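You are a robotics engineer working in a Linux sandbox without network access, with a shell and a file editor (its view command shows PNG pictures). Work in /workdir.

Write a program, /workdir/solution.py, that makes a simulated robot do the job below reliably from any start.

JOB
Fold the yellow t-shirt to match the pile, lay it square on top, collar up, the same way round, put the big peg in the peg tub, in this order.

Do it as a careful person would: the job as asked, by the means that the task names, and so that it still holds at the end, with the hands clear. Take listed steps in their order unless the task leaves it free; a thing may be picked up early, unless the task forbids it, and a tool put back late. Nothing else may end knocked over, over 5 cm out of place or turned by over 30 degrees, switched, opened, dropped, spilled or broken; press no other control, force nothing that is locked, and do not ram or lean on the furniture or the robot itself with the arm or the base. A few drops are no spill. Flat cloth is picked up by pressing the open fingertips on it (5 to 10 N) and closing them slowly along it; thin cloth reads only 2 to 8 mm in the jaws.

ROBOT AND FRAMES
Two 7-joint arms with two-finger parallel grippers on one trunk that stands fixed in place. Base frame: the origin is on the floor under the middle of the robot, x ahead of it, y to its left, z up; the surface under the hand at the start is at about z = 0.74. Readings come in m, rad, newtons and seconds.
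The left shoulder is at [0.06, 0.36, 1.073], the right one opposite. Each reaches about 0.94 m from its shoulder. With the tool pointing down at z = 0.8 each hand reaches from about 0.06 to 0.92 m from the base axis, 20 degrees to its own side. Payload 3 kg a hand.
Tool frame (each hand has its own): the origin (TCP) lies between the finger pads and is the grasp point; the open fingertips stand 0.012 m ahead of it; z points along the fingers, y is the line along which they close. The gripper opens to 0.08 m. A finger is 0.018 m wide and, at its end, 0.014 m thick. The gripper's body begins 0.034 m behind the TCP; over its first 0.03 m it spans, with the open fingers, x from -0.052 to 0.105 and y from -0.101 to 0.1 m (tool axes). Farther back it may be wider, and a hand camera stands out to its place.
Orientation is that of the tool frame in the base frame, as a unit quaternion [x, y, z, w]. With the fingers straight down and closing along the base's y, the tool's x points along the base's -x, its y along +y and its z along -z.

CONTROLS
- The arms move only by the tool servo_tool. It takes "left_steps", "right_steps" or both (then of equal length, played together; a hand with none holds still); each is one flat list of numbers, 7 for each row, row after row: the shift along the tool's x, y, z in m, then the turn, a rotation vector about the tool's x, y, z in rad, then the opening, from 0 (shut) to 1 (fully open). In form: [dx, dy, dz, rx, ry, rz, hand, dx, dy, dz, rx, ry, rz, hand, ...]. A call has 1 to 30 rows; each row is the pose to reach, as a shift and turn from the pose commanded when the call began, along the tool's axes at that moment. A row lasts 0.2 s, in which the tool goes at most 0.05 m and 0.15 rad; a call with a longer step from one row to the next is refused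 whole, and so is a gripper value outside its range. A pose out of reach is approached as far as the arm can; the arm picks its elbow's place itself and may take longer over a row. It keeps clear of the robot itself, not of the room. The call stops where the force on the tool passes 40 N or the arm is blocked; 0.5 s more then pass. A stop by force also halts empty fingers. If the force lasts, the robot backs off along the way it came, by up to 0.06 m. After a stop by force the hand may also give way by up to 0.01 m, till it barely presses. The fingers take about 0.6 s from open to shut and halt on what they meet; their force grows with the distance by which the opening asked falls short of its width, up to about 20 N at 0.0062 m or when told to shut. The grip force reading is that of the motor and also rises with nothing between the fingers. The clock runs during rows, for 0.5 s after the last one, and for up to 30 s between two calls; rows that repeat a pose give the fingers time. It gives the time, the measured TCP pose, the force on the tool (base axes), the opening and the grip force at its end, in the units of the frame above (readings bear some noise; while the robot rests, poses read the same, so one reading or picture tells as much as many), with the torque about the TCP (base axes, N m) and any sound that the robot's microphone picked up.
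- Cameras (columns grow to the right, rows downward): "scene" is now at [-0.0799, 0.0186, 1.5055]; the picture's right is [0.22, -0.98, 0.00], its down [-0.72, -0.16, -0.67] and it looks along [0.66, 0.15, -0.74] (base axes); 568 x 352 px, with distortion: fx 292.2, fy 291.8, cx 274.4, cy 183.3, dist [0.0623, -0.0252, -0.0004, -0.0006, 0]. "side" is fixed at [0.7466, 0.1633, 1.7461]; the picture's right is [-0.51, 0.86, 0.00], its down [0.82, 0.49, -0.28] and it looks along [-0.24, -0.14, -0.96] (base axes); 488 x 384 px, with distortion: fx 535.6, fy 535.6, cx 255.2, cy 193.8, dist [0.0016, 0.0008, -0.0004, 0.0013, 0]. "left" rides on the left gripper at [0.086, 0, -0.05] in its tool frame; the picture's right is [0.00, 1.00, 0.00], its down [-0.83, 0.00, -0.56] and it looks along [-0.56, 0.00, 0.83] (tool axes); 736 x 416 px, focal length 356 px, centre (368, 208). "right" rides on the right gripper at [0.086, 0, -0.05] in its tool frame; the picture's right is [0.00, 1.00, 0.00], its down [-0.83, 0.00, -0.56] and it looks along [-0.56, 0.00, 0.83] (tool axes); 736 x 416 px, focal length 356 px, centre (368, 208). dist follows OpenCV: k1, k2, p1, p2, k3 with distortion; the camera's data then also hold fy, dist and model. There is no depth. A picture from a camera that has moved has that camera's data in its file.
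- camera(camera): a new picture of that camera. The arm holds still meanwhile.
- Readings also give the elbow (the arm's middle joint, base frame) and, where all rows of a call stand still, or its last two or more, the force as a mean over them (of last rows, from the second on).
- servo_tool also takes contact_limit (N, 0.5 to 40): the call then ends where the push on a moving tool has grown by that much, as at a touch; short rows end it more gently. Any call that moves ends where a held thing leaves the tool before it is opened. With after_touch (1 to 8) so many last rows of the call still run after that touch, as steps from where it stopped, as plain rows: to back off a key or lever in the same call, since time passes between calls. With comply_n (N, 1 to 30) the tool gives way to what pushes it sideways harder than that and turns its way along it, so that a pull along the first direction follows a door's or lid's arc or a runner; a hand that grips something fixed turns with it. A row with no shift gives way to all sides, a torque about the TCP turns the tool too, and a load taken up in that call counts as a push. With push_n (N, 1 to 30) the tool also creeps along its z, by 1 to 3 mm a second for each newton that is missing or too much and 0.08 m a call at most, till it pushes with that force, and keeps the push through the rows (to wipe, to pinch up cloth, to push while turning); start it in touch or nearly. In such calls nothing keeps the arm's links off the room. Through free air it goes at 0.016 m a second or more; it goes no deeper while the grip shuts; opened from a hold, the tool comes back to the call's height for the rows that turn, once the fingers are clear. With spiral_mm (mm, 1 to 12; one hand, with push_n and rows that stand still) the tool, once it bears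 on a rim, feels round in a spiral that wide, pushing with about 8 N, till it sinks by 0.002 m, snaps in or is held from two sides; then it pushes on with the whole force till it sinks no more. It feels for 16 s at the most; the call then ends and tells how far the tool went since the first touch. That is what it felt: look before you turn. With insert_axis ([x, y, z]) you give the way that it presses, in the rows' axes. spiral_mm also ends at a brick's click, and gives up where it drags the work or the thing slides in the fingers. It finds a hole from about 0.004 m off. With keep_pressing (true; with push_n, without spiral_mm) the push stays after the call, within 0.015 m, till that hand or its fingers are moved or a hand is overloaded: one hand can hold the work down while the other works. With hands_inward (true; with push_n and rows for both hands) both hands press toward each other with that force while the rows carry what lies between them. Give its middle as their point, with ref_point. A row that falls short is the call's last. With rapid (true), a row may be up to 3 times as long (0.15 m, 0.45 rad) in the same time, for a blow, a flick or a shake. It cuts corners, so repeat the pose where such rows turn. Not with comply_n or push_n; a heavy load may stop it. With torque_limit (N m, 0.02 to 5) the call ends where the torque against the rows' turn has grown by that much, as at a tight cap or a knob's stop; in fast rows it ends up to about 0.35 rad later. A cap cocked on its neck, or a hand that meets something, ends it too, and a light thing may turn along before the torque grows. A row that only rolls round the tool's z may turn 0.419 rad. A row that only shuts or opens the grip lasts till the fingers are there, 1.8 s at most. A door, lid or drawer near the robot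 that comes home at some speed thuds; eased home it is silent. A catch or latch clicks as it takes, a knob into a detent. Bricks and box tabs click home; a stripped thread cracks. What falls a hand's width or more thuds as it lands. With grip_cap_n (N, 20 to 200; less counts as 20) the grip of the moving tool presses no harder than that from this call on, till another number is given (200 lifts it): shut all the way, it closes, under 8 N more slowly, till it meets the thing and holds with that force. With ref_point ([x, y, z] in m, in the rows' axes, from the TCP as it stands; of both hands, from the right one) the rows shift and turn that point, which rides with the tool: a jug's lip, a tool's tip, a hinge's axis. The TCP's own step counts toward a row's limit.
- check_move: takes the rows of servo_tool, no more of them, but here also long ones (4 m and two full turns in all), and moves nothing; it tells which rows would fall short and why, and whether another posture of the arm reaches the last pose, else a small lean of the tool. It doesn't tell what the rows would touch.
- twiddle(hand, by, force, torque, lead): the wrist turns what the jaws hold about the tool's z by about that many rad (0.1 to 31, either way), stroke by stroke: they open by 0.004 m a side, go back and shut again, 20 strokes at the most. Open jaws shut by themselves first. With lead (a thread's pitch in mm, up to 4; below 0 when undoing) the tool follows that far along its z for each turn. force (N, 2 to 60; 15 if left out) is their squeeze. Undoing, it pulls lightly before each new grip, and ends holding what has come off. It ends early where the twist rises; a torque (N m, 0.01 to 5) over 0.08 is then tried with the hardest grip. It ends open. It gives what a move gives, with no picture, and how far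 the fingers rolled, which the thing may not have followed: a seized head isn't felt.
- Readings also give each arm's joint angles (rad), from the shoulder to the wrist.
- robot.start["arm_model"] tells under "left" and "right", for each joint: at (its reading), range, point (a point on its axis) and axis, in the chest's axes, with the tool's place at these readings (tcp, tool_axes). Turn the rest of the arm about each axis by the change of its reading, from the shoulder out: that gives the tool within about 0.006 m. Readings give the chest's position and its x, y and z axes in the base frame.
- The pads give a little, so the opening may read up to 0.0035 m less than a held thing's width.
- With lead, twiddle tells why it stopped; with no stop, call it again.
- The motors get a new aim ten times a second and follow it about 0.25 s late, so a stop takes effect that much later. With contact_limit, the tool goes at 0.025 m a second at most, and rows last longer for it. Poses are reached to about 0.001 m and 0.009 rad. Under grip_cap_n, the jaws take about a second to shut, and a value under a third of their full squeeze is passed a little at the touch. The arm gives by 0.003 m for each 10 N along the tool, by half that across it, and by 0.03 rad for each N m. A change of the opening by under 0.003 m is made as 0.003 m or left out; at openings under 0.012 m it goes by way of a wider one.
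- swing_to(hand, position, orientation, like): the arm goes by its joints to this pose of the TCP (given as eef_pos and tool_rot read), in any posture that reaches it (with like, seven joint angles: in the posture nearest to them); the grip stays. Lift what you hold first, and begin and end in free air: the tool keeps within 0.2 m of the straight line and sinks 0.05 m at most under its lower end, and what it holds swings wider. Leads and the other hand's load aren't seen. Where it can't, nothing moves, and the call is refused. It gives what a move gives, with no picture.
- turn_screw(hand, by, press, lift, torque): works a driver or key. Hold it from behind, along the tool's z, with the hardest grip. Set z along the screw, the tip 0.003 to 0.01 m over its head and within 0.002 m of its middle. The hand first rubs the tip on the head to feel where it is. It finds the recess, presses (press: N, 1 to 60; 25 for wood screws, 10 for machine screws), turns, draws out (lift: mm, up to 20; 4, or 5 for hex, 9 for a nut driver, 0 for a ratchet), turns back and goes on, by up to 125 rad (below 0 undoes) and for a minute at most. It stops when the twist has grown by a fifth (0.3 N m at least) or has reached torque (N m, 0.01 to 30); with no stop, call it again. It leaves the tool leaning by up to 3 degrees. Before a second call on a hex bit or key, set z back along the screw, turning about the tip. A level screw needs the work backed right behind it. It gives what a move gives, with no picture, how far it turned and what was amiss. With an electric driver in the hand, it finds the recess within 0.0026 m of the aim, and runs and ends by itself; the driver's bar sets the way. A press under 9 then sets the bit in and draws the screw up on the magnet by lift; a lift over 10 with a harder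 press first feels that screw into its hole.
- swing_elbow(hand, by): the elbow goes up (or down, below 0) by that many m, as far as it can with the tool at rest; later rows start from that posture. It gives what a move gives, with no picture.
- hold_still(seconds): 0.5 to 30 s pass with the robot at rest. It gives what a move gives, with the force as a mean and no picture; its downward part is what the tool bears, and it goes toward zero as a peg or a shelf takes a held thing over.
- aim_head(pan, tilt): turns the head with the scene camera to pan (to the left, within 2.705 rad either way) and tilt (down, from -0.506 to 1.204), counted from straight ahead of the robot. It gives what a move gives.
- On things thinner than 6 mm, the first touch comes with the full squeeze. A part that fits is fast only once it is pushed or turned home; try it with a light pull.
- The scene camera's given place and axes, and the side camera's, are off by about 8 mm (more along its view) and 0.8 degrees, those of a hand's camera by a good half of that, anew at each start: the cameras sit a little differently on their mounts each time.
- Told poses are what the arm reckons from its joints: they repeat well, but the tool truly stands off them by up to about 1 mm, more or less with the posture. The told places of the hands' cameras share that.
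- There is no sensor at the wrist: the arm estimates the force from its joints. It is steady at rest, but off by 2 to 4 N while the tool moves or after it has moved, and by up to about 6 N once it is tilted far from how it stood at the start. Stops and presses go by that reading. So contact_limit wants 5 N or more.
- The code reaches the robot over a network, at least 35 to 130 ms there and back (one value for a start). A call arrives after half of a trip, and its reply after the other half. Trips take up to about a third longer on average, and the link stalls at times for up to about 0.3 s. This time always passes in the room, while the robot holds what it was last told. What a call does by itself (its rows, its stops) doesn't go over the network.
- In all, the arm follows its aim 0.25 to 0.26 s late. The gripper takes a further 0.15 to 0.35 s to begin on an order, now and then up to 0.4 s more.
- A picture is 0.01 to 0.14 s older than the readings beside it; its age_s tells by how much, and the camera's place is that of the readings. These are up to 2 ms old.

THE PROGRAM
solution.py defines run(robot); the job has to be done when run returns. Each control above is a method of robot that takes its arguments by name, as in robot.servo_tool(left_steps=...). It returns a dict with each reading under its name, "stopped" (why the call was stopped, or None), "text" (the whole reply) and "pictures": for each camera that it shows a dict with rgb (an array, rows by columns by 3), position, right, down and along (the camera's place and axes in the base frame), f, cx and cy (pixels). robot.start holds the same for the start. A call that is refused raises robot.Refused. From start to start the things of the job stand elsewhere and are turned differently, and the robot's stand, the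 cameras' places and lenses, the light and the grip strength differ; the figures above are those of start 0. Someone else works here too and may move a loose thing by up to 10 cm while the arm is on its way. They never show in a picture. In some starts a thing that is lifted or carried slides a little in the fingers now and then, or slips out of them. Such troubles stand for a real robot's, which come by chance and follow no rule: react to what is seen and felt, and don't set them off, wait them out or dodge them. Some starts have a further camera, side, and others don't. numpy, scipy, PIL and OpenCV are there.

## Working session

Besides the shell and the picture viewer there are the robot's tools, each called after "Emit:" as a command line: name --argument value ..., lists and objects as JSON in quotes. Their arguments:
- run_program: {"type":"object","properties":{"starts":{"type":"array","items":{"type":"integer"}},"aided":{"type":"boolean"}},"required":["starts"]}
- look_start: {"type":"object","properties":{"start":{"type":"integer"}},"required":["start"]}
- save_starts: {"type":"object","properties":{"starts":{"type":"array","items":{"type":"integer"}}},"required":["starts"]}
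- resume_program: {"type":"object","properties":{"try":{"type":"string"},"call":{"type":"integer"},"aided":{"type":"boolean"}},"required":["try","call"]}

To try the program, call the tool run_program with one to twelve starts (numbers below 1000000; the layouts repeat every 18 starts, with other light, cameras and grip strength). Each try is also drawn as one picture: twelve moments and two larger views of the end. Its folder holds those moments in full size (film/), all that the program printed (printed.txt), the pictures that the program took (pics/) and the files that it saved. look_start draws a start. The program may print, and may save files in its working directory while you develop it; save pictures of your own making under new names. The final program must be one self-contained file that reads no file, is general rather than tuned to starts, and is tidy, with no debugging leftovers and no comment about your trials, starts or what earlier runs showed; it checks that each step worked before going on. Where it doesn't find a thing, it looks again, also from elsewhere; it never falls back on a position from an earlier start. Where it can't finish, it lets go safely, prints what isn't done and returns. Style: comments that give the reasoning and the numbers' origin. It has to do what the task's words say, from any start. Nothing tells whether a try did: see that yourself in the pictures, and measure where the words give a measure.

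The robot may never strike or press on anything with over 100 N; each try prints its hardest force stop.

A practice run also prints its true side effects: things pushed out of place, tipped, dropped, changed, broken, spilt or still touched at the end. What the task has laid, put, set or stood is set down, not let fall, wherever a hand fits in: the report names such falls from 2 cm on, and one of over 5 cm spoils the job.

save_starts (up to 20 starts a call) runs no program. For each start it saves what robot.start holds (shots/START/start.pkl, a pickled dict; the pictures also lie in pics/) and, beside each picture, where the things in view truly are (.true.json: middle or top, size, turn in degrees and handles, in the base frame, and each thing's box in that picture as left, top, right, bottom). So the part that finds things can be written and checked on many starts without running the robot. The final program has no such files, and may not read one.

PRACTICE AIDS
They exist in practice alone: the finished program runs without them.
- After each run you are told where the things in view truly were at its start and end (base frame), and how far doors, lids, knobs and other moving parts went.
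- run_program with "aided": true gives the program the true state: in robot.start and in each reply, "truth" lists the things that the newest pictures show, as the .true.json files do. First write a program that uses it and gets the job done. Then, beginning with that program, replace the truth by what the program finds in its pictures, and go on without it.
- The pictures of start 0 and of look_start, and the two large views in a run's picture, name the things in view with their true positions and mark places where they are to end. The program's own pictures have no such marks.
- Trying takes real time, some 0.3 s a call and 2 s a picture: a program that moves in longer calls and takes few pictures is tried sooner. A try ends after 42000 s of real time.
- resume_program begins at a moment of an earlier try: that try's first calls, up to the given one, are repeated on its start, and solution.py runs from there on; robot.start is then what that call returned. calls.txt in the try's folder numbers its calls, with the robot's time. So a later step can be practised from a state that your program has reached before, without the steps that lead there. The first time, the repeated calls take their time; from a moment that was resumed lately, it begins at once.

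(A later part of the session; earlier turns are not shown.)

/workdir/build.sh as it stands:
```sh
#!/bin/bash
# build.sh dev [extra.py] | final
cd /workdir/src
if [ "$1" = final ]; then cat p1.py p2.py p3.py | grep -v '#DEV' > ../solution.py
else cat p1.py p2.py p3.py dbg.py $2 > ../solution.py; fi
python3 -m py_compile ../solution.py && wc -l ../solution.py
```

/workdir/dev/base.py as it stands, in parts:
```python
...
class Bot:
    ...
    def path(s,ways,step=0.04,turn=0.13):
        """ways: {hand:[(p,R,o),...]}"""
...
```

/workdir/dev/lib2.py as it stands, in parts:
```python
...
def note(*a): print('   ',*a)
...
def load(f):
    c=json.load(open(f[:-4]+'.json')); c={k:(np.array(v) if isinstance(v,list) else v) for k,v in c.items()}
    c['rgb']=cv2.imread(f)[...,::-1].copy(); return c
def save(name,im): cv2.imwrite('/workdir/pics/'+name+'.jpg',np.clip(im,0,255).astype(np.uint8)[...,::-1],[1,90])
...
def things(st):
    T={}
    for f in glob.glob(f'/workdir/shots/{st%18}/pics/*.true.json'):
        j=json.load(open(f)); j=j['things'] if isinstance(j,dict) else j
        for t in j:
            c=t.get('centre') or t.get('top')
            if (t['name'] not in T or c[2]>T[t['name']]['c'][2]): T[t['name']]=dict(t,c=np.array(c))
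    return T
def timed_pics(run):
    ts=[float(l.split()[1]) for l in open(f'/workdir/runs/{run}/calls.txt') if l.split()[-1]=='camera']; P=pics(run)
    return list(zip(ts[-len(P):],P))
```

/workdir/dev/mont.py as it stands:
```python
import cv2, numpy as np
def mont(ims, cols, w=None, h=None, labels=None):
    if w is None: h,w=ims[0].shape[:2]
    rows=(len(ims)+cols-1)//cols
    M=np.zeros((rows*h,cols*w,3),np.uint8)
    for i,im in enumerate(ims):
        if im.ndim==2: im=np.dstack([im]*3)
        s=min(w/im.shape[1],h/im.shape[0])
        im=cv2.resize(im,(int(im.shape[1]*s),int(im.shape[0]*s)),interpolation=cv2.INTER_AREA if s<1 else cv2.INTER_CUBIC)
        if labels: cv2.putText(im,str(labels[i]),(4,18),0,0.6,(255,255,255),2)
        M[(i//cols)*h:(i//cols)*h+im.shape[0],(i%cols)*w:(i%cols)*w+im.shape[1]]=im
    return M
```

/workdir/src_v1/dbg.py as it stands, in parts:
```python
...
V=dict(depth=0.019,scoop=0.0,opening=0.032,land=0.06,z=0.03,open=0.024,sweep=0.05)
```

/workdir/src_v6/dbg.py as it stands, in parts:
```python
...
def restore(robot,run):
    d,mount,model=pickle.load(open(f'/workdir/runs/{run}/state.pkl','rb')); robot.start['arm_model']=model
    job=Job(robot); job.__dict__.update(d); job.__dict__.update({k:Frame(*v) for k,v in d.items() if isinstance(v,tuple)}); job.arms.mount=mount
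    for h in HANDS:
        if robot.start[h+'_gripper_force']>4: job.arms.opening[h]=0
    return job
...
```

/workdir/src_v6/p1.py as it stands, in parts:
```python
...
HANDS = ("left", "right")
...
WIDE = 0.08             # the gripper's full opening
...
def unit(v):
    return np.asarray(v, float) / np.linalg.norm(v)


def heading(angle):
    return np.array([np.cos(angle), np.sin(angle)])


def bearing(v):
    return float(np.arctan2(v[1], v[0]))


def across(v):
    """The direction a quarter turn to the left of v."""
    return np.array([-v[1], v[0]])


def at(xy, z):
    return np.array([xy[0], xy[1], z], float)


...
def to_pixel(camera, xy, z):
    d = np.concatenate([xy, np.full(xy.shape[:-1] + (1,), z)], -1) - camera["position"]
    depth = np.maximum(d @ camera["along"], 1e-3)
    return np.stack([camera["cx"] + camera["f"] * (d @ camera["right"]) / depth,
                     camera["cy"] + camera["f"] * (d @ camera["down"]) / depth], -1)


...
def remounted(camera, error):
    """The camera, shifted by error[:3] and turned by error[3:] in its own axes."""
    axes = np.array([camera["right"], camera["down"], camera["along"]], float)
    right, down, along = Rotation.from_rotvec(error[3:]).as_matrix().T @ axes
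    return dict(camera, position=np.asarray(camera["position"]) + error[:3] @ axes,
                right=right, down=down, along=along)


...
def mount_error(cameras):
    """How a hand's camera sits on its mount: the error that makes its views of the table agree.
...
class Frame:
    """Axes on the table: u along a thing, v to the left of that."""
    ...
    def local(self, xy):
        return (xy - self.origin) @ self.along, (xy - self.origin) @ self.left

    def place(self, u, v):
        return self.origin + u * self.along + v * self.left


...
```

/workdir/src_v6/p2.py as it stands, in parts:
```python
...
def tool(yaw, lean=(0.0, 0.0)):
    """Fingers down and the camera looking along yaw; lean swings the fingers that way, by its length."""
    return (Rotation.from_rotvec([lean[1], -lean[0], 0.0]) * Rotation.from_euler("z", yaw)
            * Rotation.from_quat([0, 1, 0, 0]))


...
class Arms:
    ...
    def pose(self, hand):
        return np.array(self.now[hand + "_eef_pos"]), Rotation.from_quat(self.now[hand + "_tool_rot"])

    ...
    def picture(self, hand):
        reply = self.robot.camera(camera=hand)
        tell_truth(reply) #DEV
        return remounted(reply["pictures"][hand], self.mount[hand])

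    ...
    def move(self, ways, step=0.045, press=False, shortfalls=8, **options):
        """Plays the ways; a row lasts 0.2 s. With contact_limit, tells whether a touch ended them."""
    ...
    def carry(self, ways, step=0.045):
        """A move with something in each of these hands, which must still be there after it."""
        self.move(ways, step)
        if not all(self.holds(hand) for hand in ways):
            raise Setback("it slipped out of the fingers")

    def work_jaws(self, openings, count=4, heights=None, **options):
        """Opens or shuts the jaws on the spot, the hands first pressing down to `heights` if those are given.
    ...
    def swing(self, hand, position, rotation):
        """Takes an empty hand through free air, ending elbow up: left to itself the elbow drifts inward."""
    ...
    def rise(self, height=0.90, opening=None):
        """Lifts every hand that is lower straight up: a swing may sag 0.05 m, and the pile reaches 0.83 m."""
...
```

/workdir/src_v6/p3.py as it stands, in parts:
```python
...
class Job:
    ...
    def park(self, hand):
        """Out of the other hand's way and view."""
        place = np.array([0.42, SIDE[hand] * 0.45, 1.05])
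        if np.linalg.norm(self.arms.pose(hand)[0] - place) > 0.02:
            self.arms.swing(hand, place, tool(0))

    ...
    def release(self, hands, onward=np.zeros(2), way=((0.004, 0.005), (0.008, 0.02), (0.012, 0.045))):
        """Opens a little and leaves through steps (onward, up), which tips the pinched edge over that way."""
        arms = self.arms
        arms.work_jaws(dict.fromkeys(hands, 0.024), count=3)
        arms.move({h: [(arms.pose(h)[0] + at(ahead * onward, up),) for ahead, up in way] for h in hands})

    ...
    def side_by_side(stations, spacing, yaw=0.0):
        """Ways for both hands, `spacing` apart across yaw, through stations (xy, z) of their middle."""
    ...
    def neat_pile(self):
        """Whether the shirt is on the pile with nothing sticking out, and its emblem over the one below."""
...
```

```bash
cd /workdir; cat > dev/pl2.py <<'E'
exec(open('/workdir/dev/lib2.py').read())
import re
rows=[]
for d in sorted(glob.glob('/workdir/runs/0[3456]*_start*')):
    n=int(os.path.basename(d)[:3])
    if n<int(sys.argv[1]) or not os.path.exists(d+'/log.txt'): continue
    st=int(d.split('start')[1]); T=things(st)['folded yellow t-shirt']; p=T['c']; fr=Frame(p[:2],heading(np.radians(T['yaw']+90)))
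    tr=None; pk=None
    for l in open(d+'/log.txt'):
        if 'TRUTH' in l: tr=l
        if 'N pack' in l: pk=[float(x) for x in re.findall(r'-?\d*\.\d+',l.split('N pack')[1])]
        if 'N pile' in l and tr and "'C'" in tr:
            x=[float(a) for a in re.findall(r'-?\d*\.\d+',l.split('N pile')[1])]
            t=[float(a) for a in re.findall(r'-?\d*\.\d+',tr.split('TRUTH')[1].split("'C'")[0])]
            C=np.array([float(a) for a in re.findall(r'-?\d*\.\d+',tr.split("'C'")[1])]).reshape(-1,3)
            u,v=fr.local(C[:,:2]); nu,nv=fr.local(np.array(t[12:14]))
            if abs(nv)<0.1: rows.append((n,st,*x[:6],-u.min()-.1145,u.max()-.1145,-v.min()-.0945,v.max()-.0945,nu,pk[3] if pk else 0,t[-1]))
R=np.array(rows); print(len(R))
print('run st | seen near far right left embu embv | true-corner near far right left | neck u | pack len | top z')
for r in R: print(int(r[0]),int(r[1]),' '.join('%4d'%round(1000*a) for a in r[2:8]),'|',' '.join('%4d'%round(1000*a) for a in r[8:12]),'|',' '.join('%4d'%round(1000*a) for a in r[12:]))
E
python3 dev/pl2.py 38
```

```text
29
run st | seen near far right left embu embv | true-corner near far right left | neck u | pack len | top z
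38 618   -3   16    9    4   28    9 |  -12    2    6   -6 |  105  221  816
38 620   -4   -2    0    6   23   -4 |  -12  -13   -8   -2 |   90  223  817
38 622   -3    8    9   15   23    4 |  -10  -13   -3   12 |  106  218  818
38 622   -4   16   18   10   17   -4 |  -10  -15   19    3 |  111  222  815
38 624   -3   17   11   12   30    2 |  -20    6    3    4 |  117  220  815
39 612   -4   -2   -1   -4   22   -8 |  -16  -20   -2   -9 |   85  219  824
39 613   -2    6   -2    9   19   -5 |   -6  -11   -4    5 |   97  218  815
39 614    0    0    7    4   20   -8 |   -8  -19   -1    0 |   90  219  819
39 615   -2    6    2   -2   20   -4 |   -9  -13   -6   -9 |  104  219  817
39 617   -4   -2    0   -1   14   -8 |   -8  -21   -3   -8 |   91  222  819
39 619   -3   10    3    2   23   -6 |  -16   -5    1  -11 |  112  216  816
39 621   -3    6    7   16   17    8 |  -17  -14    6   11 |   99  210  827
39 623    2    4   -2    7   18    9 |   -3  -10  -11    0 |   77  224  819
39 625   -4    4    6   12   18    5 |  -11  -11   -1    4 |   99  217  813
39 627   -4   -4    0    8   13   -3 |   -9  -20   -3    3 |   96  210  821
46 629   -4    6    4    2   26   -3 |  -20   -6   -5    4 |  107  219  819
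46 630   -1   -4   13   18    7   -5 |   -9  -24   15   10 |   89  212  823
46 632   -2    4    0    4   19   -5 |   -8   -8   -8   -2 |   93  214  815
46 636   10   -4   -1   35   25   11 |    8  -23   -9   24 |   81  219  831
46 637   -2   -3   -3   10   18    6 |  -10  -18   -8    6 |   93  221  819
46 640   -2    8    6   14   26   -2 |   -7   -8    2   11 |  112  215  812
46 641    3   -4    5   10   14  -10 |   -5  -21    3    5 |   84  218  823
46 644    1   -6    2   19   17   -2 |   -7  -20   -2   14 |   85  215  825
52 650   -5    7    8    0   20  -13 |  -19   -7    0   -5 |  104  222  820
52 652    5   -4    9   15    9    6 |    3  -13   -7   12 |   89  220  821
52 653   -2    4    2    6   28   -6 |  -11   -3  -11    0 |  100  213  820
52 657   -4   -4   13   11   19  -14 |  -11  -25   12    2 |   84  222  820
52 658   -4    6   10    6   26  -17 |  -18   -8   -1   -7 |   92  215  817
52 665   -4   -2    8    6   24   -5 |  -17  -11    4    7 |   95  222  819
```

```bash
cd /workdir; cat > dev/fin5.py <<'E'
exec(open('/workdir/dev/lib2.py').read())
# zoomed last look at the pile, with the true outline (white) and 1 cm steps inward (ticks): fin5.py RUN:START ...
ims=[]
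for a in sys.argv[1:]:
    n,st=a.split(':'); d=f'{n}_start{st}'
    TP=[(t,f) for t,f in timed_pics(d) if 'right' in f]; C=[(t,load(f)) for t,f in TP]
    T=things(int(st))['folded yellow t-shirt']; p=T['c']; fr=Frame(p[:2],heading(np.radians(T['yaw']+90)))
    err=mount_error([c for _,c in C[:3]]); got=[]
    for t,c in C[3:]:
        c=remounted(c,err)
        if np.linalg.norm(c['position'][:2]-p[:2]-[-0.019,0])<0.05 and abs(c['position'][2]-1.283)<0.01: got.append((t,c))
    c=got[-1][1]; s=0.0006; U,V=np.meshgrid(np.arange(0.14,-0.14,-s),np.arange(0.12,-0.12,-s),indexing='ij')
    px=to_pixel(c,fr.origin+U[...,None]*fr.along+V[...,None]*fr.left,0.793).astype(np.float32)
    im=cv2.remap(c['rgb'],px[...,0],px[...,1],cv2.INTER_CUBIC); im=np.clip((im.astype(float)-30)*1.25,0,255).astype(np.uint8)
    P=lambda u,v:(int((0.12-v)/s),int((0.14-u)/s))
    cv2.rectangle(im,P(.1145,.0945),P(-.1145,-.0945),(255,255,255),1)
    for u in np.arange(-0.13,0.131,0.01): cv2.line(im,P(u,.12),P(u,.112 if round(u*100)%5 else .105),(255,0,0),1)
    cv2.putText(im,st,(40,14),0,0.5,(255,255,255),2); ims.append(im)
save('a',mont(ims,3,400,467))
E
python3 dev/fin5.py 052:657 052:665 052:652 039:612 038:620 039:617
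```

```text
Traceback (most recent call last):
  File "/workdir/dev/fin5.py", line 12, in <module>
    c=got[-1][1]; s=0.0006; U,V=np.meshgrid(np.arange(0.14,-0.14,-s),np.arange(0.12,-0.12,-s),indexing='ij')
      ~~~^^^^
IndexError: list index out of range
```

View /workdir/pics/a.jpg

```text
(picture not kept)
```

```bash
cd /workdir; python3 - <<'E'
s=open('dev/fin5.py').read()
s=s.replace("""        if np.linalg.norm(c['position'][:2]-p[:2]-[-0.019,0])<0.05 and abs(c['position'][2]-1.283)<0.01: got.append((t,c))
    c=got[-1][1];""","""        got.append((t,c))
    for l in open(f'/workdir/runs/{d}/log.txt'):
        if ' t=' in l: now=float(l.split(' t=')[1].split()[0])
        if 'N pile' in l: tl=now
    c=min(got,key=lambda g:abs(g[0]-tl))[1];""")
open('dev/fin5.py','w').write(s)
E
python3 dev/fin5.py 052:657 052:665 052:652 039:612 038:620 039:617 && echo ok
```

```text
Traceback (most recent call last):
  File "/workdir/dev/fin5.py", line 15, in <module>
    c=min(got,key=lambda g:abs(g[0]-tl))[1]; s=0.0006; U,V=np.meshgrid(np.arange(0.14,-0.14,-s),np.arange(0.12,-0.12,-s),indexing='ij')
      ~~~^^^^^^^^^^^^^^^^^^^^^^^^^^^^^^^
ValueError: min() iterable argument is empty
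```

```bash
cd /workdir; for d in 052_start657 039_start612 038_start620 039_start617 046_start641; do echo $d $(ls runs/$d/pics 2>/dev/null | wc -l); done; df -h /workdir | tail -1; python3 dev/fin5.py 052:657 052:665 052:652 052:658 046:641 046:637 && echo ok
```

```text
052_start657 60
039_start612 0
038_start620 0
039_start617 0
046_start641 56
/dev/vda        252G  2.3G   79G   3% /
ok
```

View /workdir/pics/a.jpg

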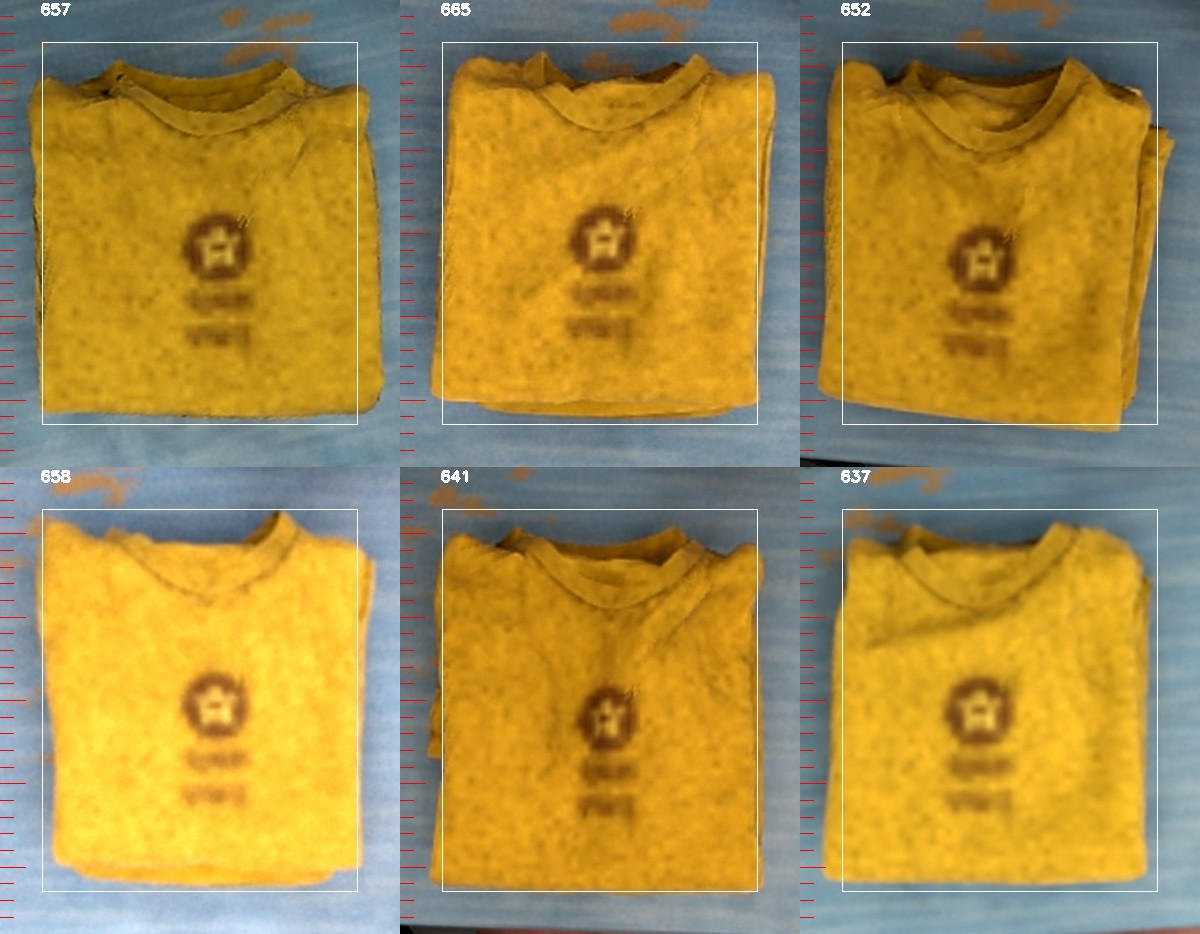

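```bash
cd /workdir; cat src/x_stack.py; cat src/x_rel.py; cat dev/stk.py | head -30; cat variant.txt; for s in 657 665 658; do echo == $s; awk '/N grip/{f=1} f&&n<9{print; n++}' runs/052_start$s/log.txt | grep -v TRUTH | cut -c8-190 | sed 's/q\[[^]]*\]//g' | tail -8; done; sed -n 1,3p runs/052_start657/calls.txt | cut -c1-200
```

```text
def run(robot):
    job = restore(robot,'021_start181')
    try:
        cloth = job.see_shirt()[1]
        frame = Frame((0.782,0.09),AHEAD)
        left, right = job.strip_edge(cloth, frame, 1), job.strip_edge(cloth, frame, -1)
        frame = Frame((left.origin + right.origin) / 2, left.along + right.along)
        job.stack(cloth, frame, side_edge(cloth, frame, -0.38, 1) - side_edge(cloth, frame, -0.38, -1))
    except Setback as why:
        note("SETBACK", why)

def run(robot):
    job=restore(robot,f'046_start{START}'); arms=job.arms
    for h in HANDS: arms.opening[h]=0
    l,r=arms.pose('left')[0],arms.pose('right')[0]; along=-across(unit((l-r)[:2]))
    job.folding=Frame((l+r)[:2]/2,along); job.doubled=True; job.on_top=False
    V=open('/workdir/variant.txt').read()
    exec(V)
    note('NEAT',job.neat_package(*job.see_shirt()))
import glob,re,sys
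for d in sorted(glob.glob('/workdir/runs/0*_start*')):
    r=int(d.split('/')[-1][:3])
    if r<int(sys.argv[1]): continue
    try: S=open(d+'/log.txt').read().split('CHECKPOINT')[1:]
    except: continue
    for step in S:
        if 'N grip' not in step or 'N pile' not in step: continue
        p=re.search(r'N pile (\S+) (\S+) (\S+) (\S+) print (\S+) (\S+)',step); g=re.search(r'N grip \[(\S+) (\S+)\] \[(\S+) (\S+)\] (\S+)',step)
        R=re.findall(r'move t=(\S+) l \[(.*?)\] F\[(.*?)\] o(\S+) g(\S+) .*?r \[(.*?)\] F\[(.*?)\] o(\S+) g(\S+)',step.split('N grip')[1])
        f=lambda s:[float(x) for x in s.split()]; mm=lambda G:' '.join('%3.0f'%(1000*float(x)) for x in G)
        k=next(i for i,x in enumerate(R) if f(x[1])[2]>0.9 and float(x[3])<20); a,b,c=R[2],R[k-1],R[k+2]
        T=re.search(r'TRUTH (.*)',step.split('N grip')[1]); N=[float(x) for x in re.findall(r'-?\d*\.\d+',T.group(1))] if T else [0]*6
        print(d.split('/')[-1].replace('_start',' '),'pile',mm(p.groups()),'| hem',mm(g.groups()),'| n',k,'F',int(f(a[2])[2]),int(f(a[6])[2]),'gap',b[3],b[7],'end',c[3],c[7],'hemz %.0f %.0f'%(1000*(N[2]-f(R[k][1])[2]),1000*(N[5]-f(R[k][1])[2])))
arms.work_jaws(dict.fromkeys(HANDS, 0.024), count=3)
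arms.move({h: [(arms.pose(h)[0] + at(du * along, dz),) for du, dz in ((0.012, 0.001), (0.024, 0.0), (0.036, 0.0), (0.046, 0.002), (0.048, 0.006), (0.048, 0.045))] for h in HANDS})
== 657
  swing t=269.0 l [0.707 0.273 0.88 ] F[0 1 2] o79.7 g0 | r [ 0.439 -0.172  1.2  ] F[1 1 0] o80.0 g0 | 
  swing t=271.8 l [0.707 0.274 0.88 ] F[2 0 1] o79.7 g0 | r [0.707 0.013 0.879] F[-1  0  2] o80.0 g0 | 
  move t=274.1 l [0.707 0.218 0.785] F[1 1 1] o49.6 g0 | r [0.707 0.069 0.785] F[0 1 1] o50.0 g0 | 
  move t=275.7 l [0.707 0.218 0.762] F[1 1 6] o49.7 g0 | r [0.707 0.069 0.762] F[0 0 4] o50.0 g1 | 
  move t=278.4 l [0.708 0.218 0.76 ] F[-1 -1 18] o17.9 g7 | r [0.708 0.071 0.76 ] F[-3  0 14] o14.3 g7 | 
  move t=280.0 l [0.709 0.218 0.76 ] F[-2  0 17] o10.6 g17 | r [0.709 0.071 0.76 ] F[-3  2 14] o8.9 g22 | 
  move t=281.6 l [0.709 0.218 0.764] F[0 0 1] o9.8 g18 | r [0.709 0.07  0.764] F[0 2 0] o8.6 g21 | 
  move t=284.3 l [0.639 0.219 1.01 ] F[0 0 0] o9.6 g18 | r [0.638 0.069 1.009] F[0 0 0] o8.5 g20 | 
== 665
  swing t=229.5 l [0.721 0.242 0.88 ] F[-1  0  0] o79.8 g0 | r [ 0.556 -0.159  1.2  ] F[ 1 -1  0] o79.6 g0 | 
  swing t=232.0 l [0.721 0.242 0.88 ] F[-2  0  0] o79.8 g0 | r [ 0.704 -0.016  0.88 ] F[-1 -1 -2] o79.6 g0 | 
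  move t=235.2 l [0.721 0.183 0.785] F[-3  0  0] o59.8 g0 | r [0.704 0.042 0.785] F[0 1 0] o57.6 g0 | 
  move t=236.8 l [0.722 0.184 0.762] F[-2 -1  5] o56.9 g0 | r [0.704 0.043 0.761] F[0 1 1] o57.6 g0 | 
  move t=240.1 l [0.723 0.182 0.76 ] F[-5 -1 18] o22.3 g6 | r [0.705 0.044 0.759] F[-3  1 10] o23.2 g4 | 
  move t=241.9 l [0.723 0.182 0.761] F[-2 -2 15] o10.9 g18 | r [0.705 0.044 0.76 ] F[-3 -1 10] o11.4 g17 | 
  move t=243.4 l [0.723 0.182 0.763] F[-1 -2  2] o10.0 g20 | r [0.705 0.044 0.764] F[0 1 0] o10.3 g20 | 
  move t=245.9 l [0.652 0.192 1.01 ] F[ 0 -1 -1] o9.9 g19 | r [0.636 0.052 1.009] F[ 0  0 -3] o10.3 g20 | 
== 658
N grip [-0.0286 -0.0206] [0.0612 -0.0727] -0.0378 0.0560
  swing t=323.7 l [0.715 0.25  0.879] F[ 2 -1 -1] o80.0 g0 | r [ 0.45  -0.157  1.2  ] F[-1  1  1] o80.0 g0 | 
  swing t=326.4 l [0.715 0.25  0.88 ] F[ 1 -1  0] o80.0 g0 | r [ 0.707 -0.008  0.88 ] F[ 1 -2  1] o80.0 g0 | 
  move t=328.9 l [0.715 0.19  0.785] F[ 0  0 -1] o56.0 g0 | r [0.706 0.051 0.785] F[ 1 -1  0] o56.0 g0 | 
  move t=330.5 l [0.715 0.19  0.762] F[ 1 -1  4] o56.2 g0 | r [0.708 0.052 0.761] F[ 1 -2  3] o56.0 g0 | 
  move t=334.2 l [0.716 0.188 0.761] F[-3  0 18] o12.7 g15 | r [0.708 0.053 0.76 ] F[-2 -1 10] o12.1 g15 | 
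  move t=335.2 l [0.716 0.188 0.763] F[1 0 2] o11.4 g18 | r [0.707 0.053 0.764] F[ 0 -1  1] o10.7 g18 | 
  move t=337.8 l [0.644 0.195 1.009] F[ 1  0 -1] o11.2 g18 | r [0.638 0.056 1.008] F[0 0 0] o10.5 g18 | 
1 2.5 s swing_to
2 7.4 s swing_to
3 7.5 s camera
```

```bash
cd /workdir; for s in 657 665; do echo == $s; awk '/N grip/{f=1} f&&n<16{print; n++}' runs/052_start$s/log.txt | grep -v TRUTH | cut -c8-190 | sed 's/q\[[^]]*\]//g' | tail -6; done; awk '$2>283 && $2<296' runs/052_start657/calls.txt; echo; awk '$2>245 && $2<258' runs/052_start665/calls.txt; ls runs | tail -22 | tr '\n' ' '; grep -h "TRUTH" runs/052_start657/log.txt | tail -8 | cut -c8-150 | head -3
```

```text
== 657
  move t=289.6 l [ 0.297 -0.068  1.012] F[ 0 -1  2] o9.0 g18 | r [ 0.267 -0.214  1.013] F[2 1 0] o8.2 g19 | 
  move t=293.3 l [ 0.472 -0.105  0.808] F[0 0 3] o8.6 g18 | r [ 0.44  -0.252  0.807] F[-2  2  4] o8.2 g19 | 
  move t=295.2 l [ 0.473 -0.105  0.807] F[0 0 2] o23.8 g0 | r [ 0.44  -0.252  0.806] F[0 0 2] o24.1 g0 | 
  move t=296.6 l [ 0.485 -0.108  0.852] F[-1  1  1] o23.8 g0 | r [ 0.451 -0.255  0.85 ] F[0 1 1] o24.1 g0 | 
  move t=298.1 l [ 0.484 -0.108  0.9  ] F[-1  1 -1] o79.9 g0 | r [ 0.452 -0.255  0.9  ] F[-1  0  1] o79.8 g0 | 
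  swing t=300.7 l [0.42 0.45 1.05] F[0 0 0] o79.9 g0 | r [ 0.452 -0.255  0.9  ] F[-1  0  1] o79.8 g0 | 
== 665
  move t=250.4 l [ 0.399 -0.091  1.01 ] F[-2 -1 -1] o9.7 g20 | r [ 0.398 -0.232  1.01 ] F[-1  0 -2] o10.3 g19 | 
  move t=254.1 l [ 0.577 -0.091  0.808] F[-2 -3  2] o9.7 g19 | r [ 0.578 -0.232  0.808] F[-1  1  0] o10.3 g19 | 
  move t=260.2 l [ 0.578 -0.09   0.808] F[-1 -1  0] o23.8 g0 | r [ 0.578 -0.232  0.808] F[ 0  0 -1] o24.3 g0 | 
  move t=261.4 l [ 0.59  -0.089  0.852] F[-1  0  0] o23.8 g0 | r [ 0.59  -0.233  0.853] F[ 1 -1 -1] o24.3 g0 | 
  move t=263.1 l [ 0.59  -0.089  0.9  ] F[-1  0  0] o80.0 g0 | r [ 0.59  -0.233  0.9  ] F[-2 -1 -2] o79.6 g0 | 
  swing t=265.8 l [0.42 0.45 1.05] F[ 0  0 -1] o80.0 g0 | r [ 0.59  -0.232  0.9  ] F[-1 -1  0] o79.6 g0 | 
136 284.3 s servo_tool
137 284.4 s camera
138 289.6 s servo_tool
139 293.3 s servo_tool
140 295.2 s servo_tool

116 245.9 s servo_tool
117 246.0 s camera
118 250.4 s servo_tool
119 254.1 s servo_tool
046_start637 046_start640 046_start641 046_start644 046_start647 047_start631 048_start633 049_start634 050_start633 051_start634 052_start648 052_start649 052_start650 052_start651 052_start652 052_start653 052_start654 052_start655 052_start656 052_start657 052_start658 052_start665 TRUTH [[[.733 .21 .751] [.716 .102 .747] [.65 .07 .759] [.648 .168 .745]] [.745 .141 .742] .31 .778 'C' [[.742 .045 .754] [.737 .237 .764] [.53
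TRUTH [[[.642 .211 .993] [.643 .103 .997] [.639 .074 .943] [.641 .168 .943]] [.652 .14 .981] .12 1.02 'C' [[.65 .049 .989] [.652 .238 .994] [.5
TRUTH [[[.486 -.118 .79] [.458 -.219 .794] [.391 -.238 .798] [.414 -.148 .786]] [.483 -.187 .783] .28 .82 'C' [[.511 -.092 .795] [.322 -.052 .8
```

```bash
cd /workdir; cat > src/x_land.py <<'E'

def run(robot):
    job=restore(robot,f'052_start{START}'); arms=job.arms
    for h in HANDS: arms.opening[h]=0
    l,r=arms.pose('left')[0],arms.pose('right')[0]; along=-across(unit((l-r)[:2])); mid=(l+r)[:2]/2
    spacing=np.linalg.norm((l-r)[:2]); yaw=bearing(along); top=job.pile_top; hang=l[2]-top-0.05
    def go(st,step=0.025): arms.carry(job.side_by_side([(mid+du*along,top+dz) for du,dz in st],spacing,yaw),step)
    def arc(ts):
        return [(hang*np.sin(t)*(1-0.1*np.sin(2*t)),0.025+(hang-0.025)*np.cos(t)*(1-0.1*np.sin(2*t))) for t in ts]
    exec(open('/workdir/variant.txt').read())
    job.on_top=True
    note('NEAT',job.neat_pile())
E
cat > variant.txt <<'E'
go(arc(np.radians([0,15,30,45,60]))+[(hang-0.008,0.07),(hang-0.001,0.052),(hang-0.004,0.04),(hang-0.012,0.03),(hang-0.018,0.023),(hang-0.018,0.023),(hang-0.008,0.023),(hang+0.002,0.023)])
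job.release(HANDS,along)
E
./build.sh dev x_land.py
cat > dev/fin6.py <<'E'
exec(open('/workdir/dev/lib2.py').read())
import pickle,re
# resumed landings: fin6.py RUN:START ...  (mount from the 052 state)
ims=[]
for a in sys.argv[1:]:
    n,st=a.split(':'); d=f'{n}_start{st}'
    err=pickle.load(open(f'/workdir/runs/052_start{st}/state.pkl','rb'))[1]['right']
    T=things(int(st))['folded yellow t-shirt']; p=T['c']; fr=Frame(p[:2],heading(np.radians(T['yaw']+90)))
    for l in open(f'/workdir/runs/{d}/log.txt'):
        if ' t=' in l: now=float(l.split(' t=')[1].split()[0])
        if 'TRUTH' in l: tr=l
        if 'N pile' in l: tl=now; pl=l; TR=tr
    c=remounted(load(min([(t,f) for t,f in timed_pics(d) if 'right' in f],key=lambda g:abs(g[0]-tl))[1]),err)
    t=[float(a) for a in re.findall(r'-?\d*\.\d+',TR.split('TRUTH')[1].split("'C'")[0])]; C=np.array([float(a) for a in re.findall(r'-?\d*\.\d+',TR.split("'C'")[1])]).reshape(-1,3); u,v=fr.local(C[:,:2])
    print(a,pl.split('N pile')[1].strip(),'| corners u',np.round(np.sort(u),3),'neck u %.3f z %.3f top %.3f'%(fr.local(np.array(t[12:14]))[0],t[14],t[-1]))
    s=0.0008; U,V=np.meshgrid(np.arange(0.14,-0.14,-s),np.arange(0.12,-0.12,-s),indexing='ij')
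    px=to_pixel(c,fr.origin+U[...,None]*fr.along+V[...,None]*fr.left,0.793).astype(np.float32)
    im=cv2.remap(c['rgb'],px[...,0],px[...,1],cv2.INTER_CUBIC); im=np.clip((im.astype(float)-30)*1.25,0,255).astype(np.uint8)
    P=lambda u,v:(int((0.12-v)/s),int((0.14-u)/s))
    cv2.rectangle(im,P(.1145,.0945),P(-.1145,-.0945),(255,255,255),1)
    cv2.putText(im,a,(40,14),0,0.5,(255,255,255),2); ims.append(im)
save('a',mont(ims,4,300,350))
E
```

```text
1449 ../solution.py
```

Emit:
resume_program --try "052_start657" --call 138 --aided true

```text
start 657: the program ran to its end; ended at 307 s after 9 calls; force stops 0; side effects: none; picture: runs/053_start657/film.png
truly, at the start (base frame, m): yellow t-shirt middle [0.433, 0.315, 0.762], its own corners (two of the hem, then the upper outer ends) [[0.382, 0.292, 0.743], [0.437, 0.32, 0.742], [0.464, 0.252, 0.741], [0.39, 0.43, 0.742]], the middle of its top edge [0.479, 0.349, 0.742], 22% lying open; big peg middle [0.616, -0.028, 0.748], turned 124.0 degrees; peg tub top [0.58, -0.37, 0.744], turned -90.0 degrees; folded yellow t-shirt middle [0.402, -0.166, 0.771], turned -103.0 degrees; folded yellow t-shirt middle [0.399, -0.176, 0.75], turned -106.0 degrees; peg tub middle [0.58, -0.37, 0.765], turned -90.0 degrees
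truly, at the end (base frame, m): yellow t-shirt middle [0.4, -0.172, 0.795], its own corners (two of the hem, then the upper outer ends) [[0.493, -0.119, 0.791], [0.463, -0.218, 0.796], [0.399, -0.238, 0.796], [0.419, -0.146, 0.787]], the middle of its top edge [0.487, -0.187, 0.783], 28% lying open; big peg middle [0.671, -0.111, 0.748], turned 119.0 degrees; peg tub top [0.58, -0.37, 0.744], turned -90.0 degrees
```

Emit:
resume_program --try "052_start665" --call 118 --aided true

```text
start 665: the program ran to its end; ended at 273 s after 9 calls; force stops 0; side effects: none; picture: runs/054_start665/film.png
truly, at the start (base frame, m): yellow t-shirt middle [0.627, 0.283, 0.762], its own corners (two of the hem, then the upper outer ends) [[0.572, 0.272, 0.743], [0.632, 0.288, 0.742], [0.645, 0.216, 0.741], [0.609, 0.405, 0.742]], the middle of its top edge [0.679, 0.308, 0.742], 22% lying open; big peg middle [0.811, -0.098, 0.748], turned -65.0 degrees; peg tub top [0.73, -0.32, 0.744], turned -90.0 degrees; folded yellow t-shirt middle [0.52, -0.155, 0.771], turned -88.0 degrees; folded yellow t-shirt middle [0.52, -0.162, 0.75], turned -90.0 degrees; peg tub middle [0.73, -0.32, 0.765], turned -90.0 degrees
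truly, at the end (base frame, m): yellow t-shirt middle [0.526, -0.159, 0.795], its own corners (two of the hem, then the upper outer ends) [[0.602, -0.128, 0.794], [0.61, -0.199, 0.792], [0.539, -0.215, 0.797], [0.555, -0.118, 0.79]], the middle of its top edge [0.62, -0.161, 0.783], 27% lying open; big peg middle [0.811, -0.098, 0.748], turned -65.0 degrees; peg tub top [0.73, -0.32, 0.744], turned -90.0 degrees
```

```bash
cd /workdir; python3 dev/fin6.py 052:657 053:657 052:665 054:665
```

```text
052:657 -0.0035 -0.0043 0.0127 0.0113 print 0.0186 -0.0143 | corners u [-0.104 -0.098  0.088  0.09 ] neck u 0.084 z 0.783 top 0.820
053:657 -0.0001 -0.0035 0.0060 0.0136 print 0.0220 -0.0138 | corners u [-0.099 -0.087  0.094  0.099] neck u 0.088 z 0.783 top 0.823
052:665 -0.0040 -0.0020 0.0080 0.0060 print 0.0238 -0.0049 | corners u [-0.097 -0.093  0.096  0.104] neck u 0.095 z 0.784 top 0.819
054:665 -0.0060 0.0080 0.0020 0.0020 print 0.0294 -0.0144 | corners u [-0.091 -0.09   0.098  0.108] neck u 0.100 z 0.783 top 0.821
```

View /workdir/pics/a.jpg

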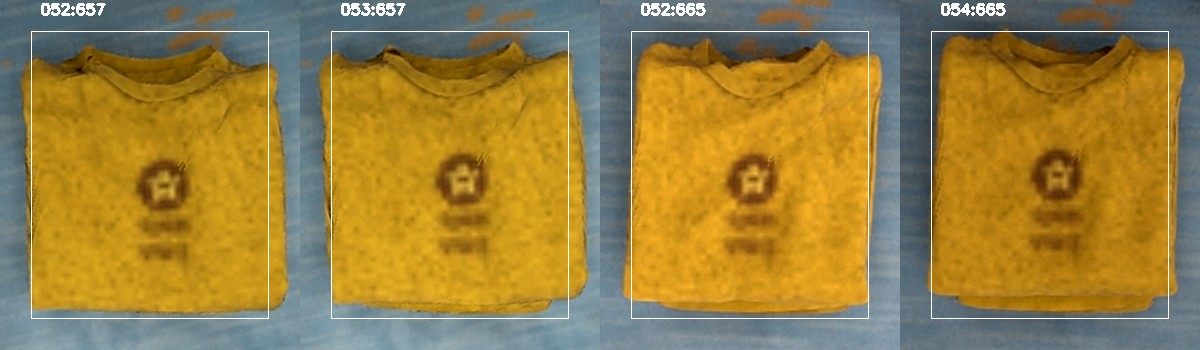

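```bash
cd /workdir; cat > variant.txt <<'E'
go(arc(np.radians([0,15,30,45,60,75,90])))
job.release(HANDS,along)
arms.rise(opening=WIDE); job.park('right')
def side(u,d,z,y):
    arms.swing('left',at(job.pile.place(u,d),0.95),tool(y,0.7*heading(y)))
    arms.move({'left':[(at(job.pile.place(u,d),z),)]})
    cv2.imwrite('side_%d.png'%len(os.listdir('.')),arms.picture('left')['rgb'][...,::-1]); arms.rise()
side(0.04,0.16,0.85,yaw-np.pi/2)
E
```

```text
(no output)
```

Emit:
resume_program --try "052_start657" --call 138 --aided true

```text
start 657: the program crashed; ended at 301 s after 5 calls; force stops 0; side effects: none; picture: runs/055_start657/film.png
truly, at the start (base frame, m): yellow t-shirt middle [0.433, 0.315, 0.762], its own corners (two of the hem, then the upper outer ends) [[0.382, 0.292, 0.743], [0.437, 0.32, 0.742], [0.464, 0.252, 0.741], [0.39, 0.43, 0.742]], the middle of its top edge [0.479, 0.349, 0.742], 22% lying open; big peg middle [0.616, -0.028, 0.748], turned 124.0 degrees; peg tub top [0.58, -0.37, 0.744], turned -90.0 degrees; folded yellow t-shirt middle [0.402, -0.166, 0.771], turned -103.0 degrees; folded yellow t-shirt middle [0.399, -0.176, 0.75], turned -106.0 degrees; peg tub middle [0.58, -0.37, 0.765], turned -90.0 degrees
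truly, at the end (base frame, m): yellow t-shirt middle [0.396, -0.169, 0.795], its own corners (two of the hem, then the upper outer ends) [[0.487, -0.115, 0.79], [0.46, -0.218, 0.793], [0.394, -0.237, 0.798], [0.416, -0.146, 0.786]], the middle of its top edge [0.486, -0.183, 0.783], 28% lying open; big peg middle [0.671, -0.111, 0.748], turned 119.0 degrees; peg tub top [0.58, -0.37, 0.744], turned -90.0 degrees; folded yellow t-shirt middle [0.402, -0.166, 0.771], turned -103.0 degrees; folded yellow t-shirt middle [0.399, -0.176, 0.75], turned -106.0 degrees; peg tub middle [0.58, -0.37, 0.765], turned -90.0 degrees
Traceback (most recent call last):
  File "solution.py", line 1447, in run
    exec(open('/workdir/variant.txt').read())
    ~~~~^^^^^^^^^^^^^^^^^^^^^^^^^^^^^^^^^^^^^
  File "<string>", line 8, in <module>
  File "<string>", line 5, in side
NameError: name 'arms' is not defined. Did you mean: 'Arms'?
```

```bash
cd /workdir; sed -i "s|exec(open('/workdir/variant.txt').read())|exec(open('/workdir/variant.txt').read(),{**globals(),**locals()})|" src/x_land.py; ./build.sh dev x_land.py
```

```text
1449 ../solution.py
```

Emit:
resume_program --try "052_start657" --call 138

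```text
start 657: the program ran to its end; ended at 312 s after 14 calls; force stops 0; side effects: none; picture: runs/056_start657/film.png
truly, at the start (base frame, m): yellow t-shirt middle [0.433, 0.315, 0.762], its own corners (two of the hem, then the upper outer ends) [[0.382, 0.292, 0.743], [0.437, 0.32, 0.742], [0.464, 0.252, 0.741], [0.39, 0.43, 0.742]], the middle of its top edge [0.479, 0.349, 0.742], 22% lying open; big peg middle [0.616, -0.028, 0.748], turned 124.0 degrees; peg tub top [0.58, -0.37, 0.744], turned -90.0 degrees; folded yellow t-shirt middle [0.402, -0.166, 0.771], turned -103.0 degrees; folded yellow t-shirt middle [0.399, -0.176, 0.75], turned -106.0 degrees; peg tub middle [0.58, -0.37, 0.765], turned -90.0 degrees
truly, at the end (base frame, m): yellow t-shirt middle [0.396, -0.169, 0.795], its own corners (two of the hem, then the upper outer ends) [[0.487, -0.115, 0.79], [0.46, -0.218, 0.793], [0.394, -0.237, 0.798], [0.416, -0.146, 0.786]], the middle of its top edge [0.486, -0.183, 0.783], 28% lying open; big peg middle [0.671, -0.111, 0.748], turned 119.0 degrees; peg tub top [0.58, -0.37, 0.744], turned -90.0 degrees
```

```bash
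cd /workdir; python3 - <<'E'
import cv2,glob
f=glob.glob('runs/056_start657/side_*.png')[0]; im=cv2.imread(f); cv2.imwrite('pics/a.jpg',cv2.convertScaleAbs(im[60:416],alpha=1.3))
E
```

```text
(no output)
```

View /workdir/pics/a.jpg

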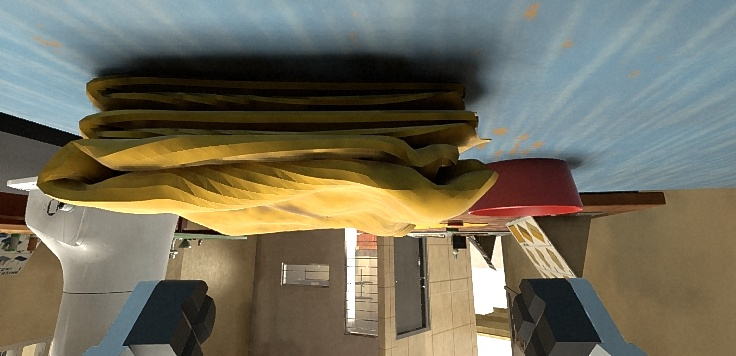

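```bash
cd /workdir; cat > variant.txt <<'E'
go(arc(np.radians([0,15,30,45,60]))+[(hang-0.012,0.07),(hang-0.006,0.056),(hang-0.010,0.044),(hang-0.020,0.032),(hang-0.030,0.022),(hang-0.032,0.019)])
P={h:arms.pose(h)[0] for h in HANDS}
arms.move({h:[(P[h]+at(du*along,dz),None,o) for du,dz,o in ((0,0,0.016),(0.002,0,0.02),(0.008,0,0.028),(0.016,0,0.036),(0.024,0.001,0.044),(0.032,0.002,0.05),(0.04,0.004,0.05),(0.044,0.045,0.05))] for h in HANDS})
E
```

```text
(no output)
```

Emit:
resume_program --try "052_start657" --call 138 --aided true

```text
start 657: the program ran to its end; ended at 313 s after 8 calls; force stops 0; side effects: none; picture: runs/057_start657/film.png
truly, at the start (base frame, m): yellow t-shirt middle [0.433, 0.315, 0.762], its own corners (two of the hem, then the upper outer ends) [[0.382, 0.292, 0.743], [0.437, 0.32, 0.742], [0.464, 0.252, 0.741], [0.39, 0.43, 0.742]], the middle of its top edge [0.479, 0.349, 0.742], 22% lying open; big peg middle [0.616, -0.028, 0.748], turned 124.0 degrees; peg tub top [0.58, -0.37, 0.744], turned -90.0 degrees; folded yellow t-shirt middle [0.402, -0.166, 0.771], turned -103.0 degrees; folded yellow t-shirt middle [0.399, -0.176, 0.75], turned -106.0 degrees; peg tub middle [0.58, -0.37, 0.765], turned -90.0 degrees
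truly, at the end (base frame, m): yellow t-shirt middle [0.391, -0.169, 0.795], its own corners (two of the hem, then the upper outer ends) [[0.474, -0.115, 0.793], [0.454, -0.213, 0.798], [0.389, -0.236, 0.793], [0.413, -0.146, 0.787]], the middle of its top edge [0.474, -0.18, 0.784], 27% lying open; big peg middle [0.671, -0.111, 0.748], turned 119.0 degrees; peg tub top [0.58, -0.37, 0.744], turned -90.0 degrees
```

Emit:
resume_program --try "052_start665" --call 118 --aided true

```text
start 665: the program ran to its end; ended at 269 s after 8 calls; force stops 0; side effects: none; picture: runs/058_start665/film.png
truly, at the start (base frame, m): yellow t-shirt middle [0.627, 0.283, 0.762], its own corners (two of the hem, then the upper outer ends) [[0.572, 0.272, 0.743], [0.632, 0.288, 0.742], [0.645, 0.216, 0.741], [0.609, 0.405, 0.742]], the middle of its top edge [0.679, 0.308, 0.742], 22% lying open; big peg middle [0.811, -0.098, 0.748], turned -65.0 degrees; peg tub top [0.73, -0.32, 0.744], turned -90.0 degrees; folded yellow t-shirt middle [0.52, -0.155, 0.771], turned -88.0 degrees; folded yellow t-shirt middle [0.52, -0.162, 0.75], turned -90.0 degrees; peg tub middle [0.73, -0.32, 0.765], turned -90.0 degrees
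truly, at the end (base frame, m): yellow t-shirt middle [0.516, -0.156, 0.795], its own corners (two of the hem, then the upper outer ends) [[0.59, -0.131, 0.8], [0.59, -0.195, 0.796], [0.525, -0.21, 0.796], [0.552, -0.117, 0.79]], the middle of its top edge [0.604, -0.155, 0.784], 27% lying open; big peg middle [0.811, -0.098, 0.748], turned -65.0 degrees; peg tub top [0.73, -0.32, 0.744], turned -90.0 degrees
```

```bash
cd /workdir; python3 dev/fin6.py 057:657 058:665; grep " move " runs/057_start657/log.txt | head -2 | cut -c8-190 | sed 's/q\[[^]]*\]//g'
```

```text
057:657 0.0014 -0.0043 0.0053 0.0141 print 0.0094 -0.0118 | corners u [-0.107 -0.094  0.081  0.091] neck u 0.073 z 0.784 top 0.821
058:665 -0.0060 -0.0040 -0.0020 0.0080 print 0.0161 -0.0090 | corners u [-0.106 -0.09   0.087  0.095] neck u 0.084 z 0.784 top 0.822
  move t=293.9 l [ 0.445 -0.098  0.806] F[ 5 -2  9] o9.1 g19 | r [ 0.414 -0.244  0.805] F[ 7  0 14] o8.3 g20 | 
  move t=302.9 l [ 0.486 -0.106  0.846] F[1 1 1] o50.0 g0 | r [ 0.455 -0.253  0.844] F[0 0 0] o49.8 g0 | 
```

View /workdir/pics/a.jpg

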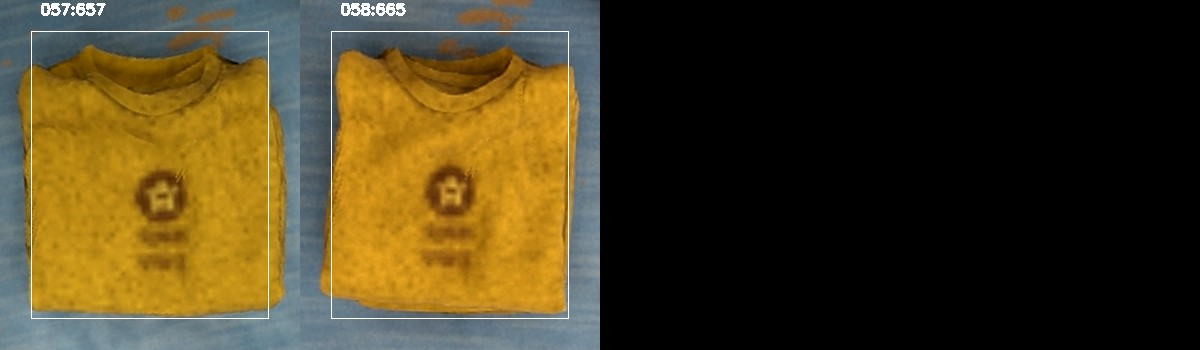

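```bash
cd /workdir; cat > variant.txt <<'E'
go(arc(np.radians([0,15,30,45,60,75,90])))
P={h:arms.pose(h)[0][:2] for h in HANDS}
job.release(HANDS,along,((0.002,0.01),(0.004,0.03),(0.004,0.045)))
arms.work_jaws(dict.fromkeys(HANDS,0.001),count=3)
arms.move({h:[(at(P[h]+du*along,top+dz),) for du,dz in ((0.004,0.05),(0.004,0.04),(0.005,0.032),(0.007,0.027),(0.009,0.023))] for h in HANDS})
arms.move({h:[(at(P[h]+du*along,top+dz),) for du,dz in ((0.012,0.022),(0.016,0.022),(0.016,0.035),(0.016,0.07))] for h in HANDS})
E
```

```text
(no output)
```

Emit:
resume_program --try "052_start657" --call 138 --aided true

```text
start 657: the program ran to its end; ended at 312 s after 12 calls; force stops 0; side effects: none; picture: runs/059_start657/film.png
truly, at the start (base frame, m): yellow t-shirt middle [0.433, 0.315, 0.762], its own corners (two of the hem, then the upper outer ends) [[0.382, 0.292, 0.743], [0.437, 0.32, 0.742], [0.464, 0.252, 0.741], [0.39, 0.43, 0.742]], the middle of its top edge [0.479, 0.349, 0.742], 22% lying open; big peg middle [0.616, -0.028, 0.748], turned 124.0 degrees; peg tub top [0.58, -0.37, 0.744], turned -90.0 degrees; folded yellow t-shirt middle [0.402, -0.166, 0.771], turned -103.0 degrees; folded yellow t-shirt middle [0.399, -0.176, 0.75], turned -106.0 degrees; peg tub middle [0.58, -0.37, 0.765], turned -90.0 degrees
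truly, at the end (base frame, m): yellow t-shirt middle [0.399, -0.17, 0.794], its own corners (two of the hem, then the upper outer ends) [[0.493, -0.117, 0.787], [0.464, -0.218, 0.789], [0.397, -0.237, 0.798], [0.417, -0.147, 0.786]], the middle of its top edge [0.494, -0.182, 0.783], 29% lying open; big peg middle [0.671, -0.111, 0.748], turned 119.0 degrees; peg tub top [0.58, -0.37, 0.744], turned -90.0 degrees
```

Emit:
resume_program --try "052_start665" --call 118 --aided true

```text
start 665: the program ran to its end; ended at 278 s after 12 calls; force stops 0; side effects: none; picture: runs/060_start665/film.png
truly, at the start (base frame, m): yellow t-shirt middle [0.627, 0.283, 0.762], its own corners (two of the hem, then the upper outer ends) [[0.572, 0.272, 0.743], [0.632, 0.288, 0.742], [0.645, 0.216, 0.741], [0.609, 0.405, 0.742]], the middle of its top edge [0.679, 0.308, 0.742], 22% lying open; big peg middle [0.811, -0.098, 0.748], turned -65.0 degrees; peg tub top [0.73, -0.32, 0.744], turned -90.0 degrees; folded yellow t-shirt middle [0.52, -0.155, 0.771], turned -88.0 degrees; folded yellow t-shirt middle [0.52, -0.162, 0.75], turned -90.0 degrees; peg tub middle [0.73, -0.32, 0.765], turned -90.0 degrees
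truly, at the end (base frame, m): yellow t-shirt middle [0.526, -0.159, 0.795], its own corners (two of the hem, then the upper outer ends) [[0.604, -0.131, 0.792], [0.611, -0.202, 0.793], [0.542, -0.217, 0.797], [0.55, -0.119, 0.791]], the middle of its top edge [0.62, -0.17, 0.783], 28% lying open; big peg middle [0.811, -0.098, 0.748], turned -65.0 degrees; peg tub top [0.73, -0.32, 0.744], turned -90.0 degrees
```

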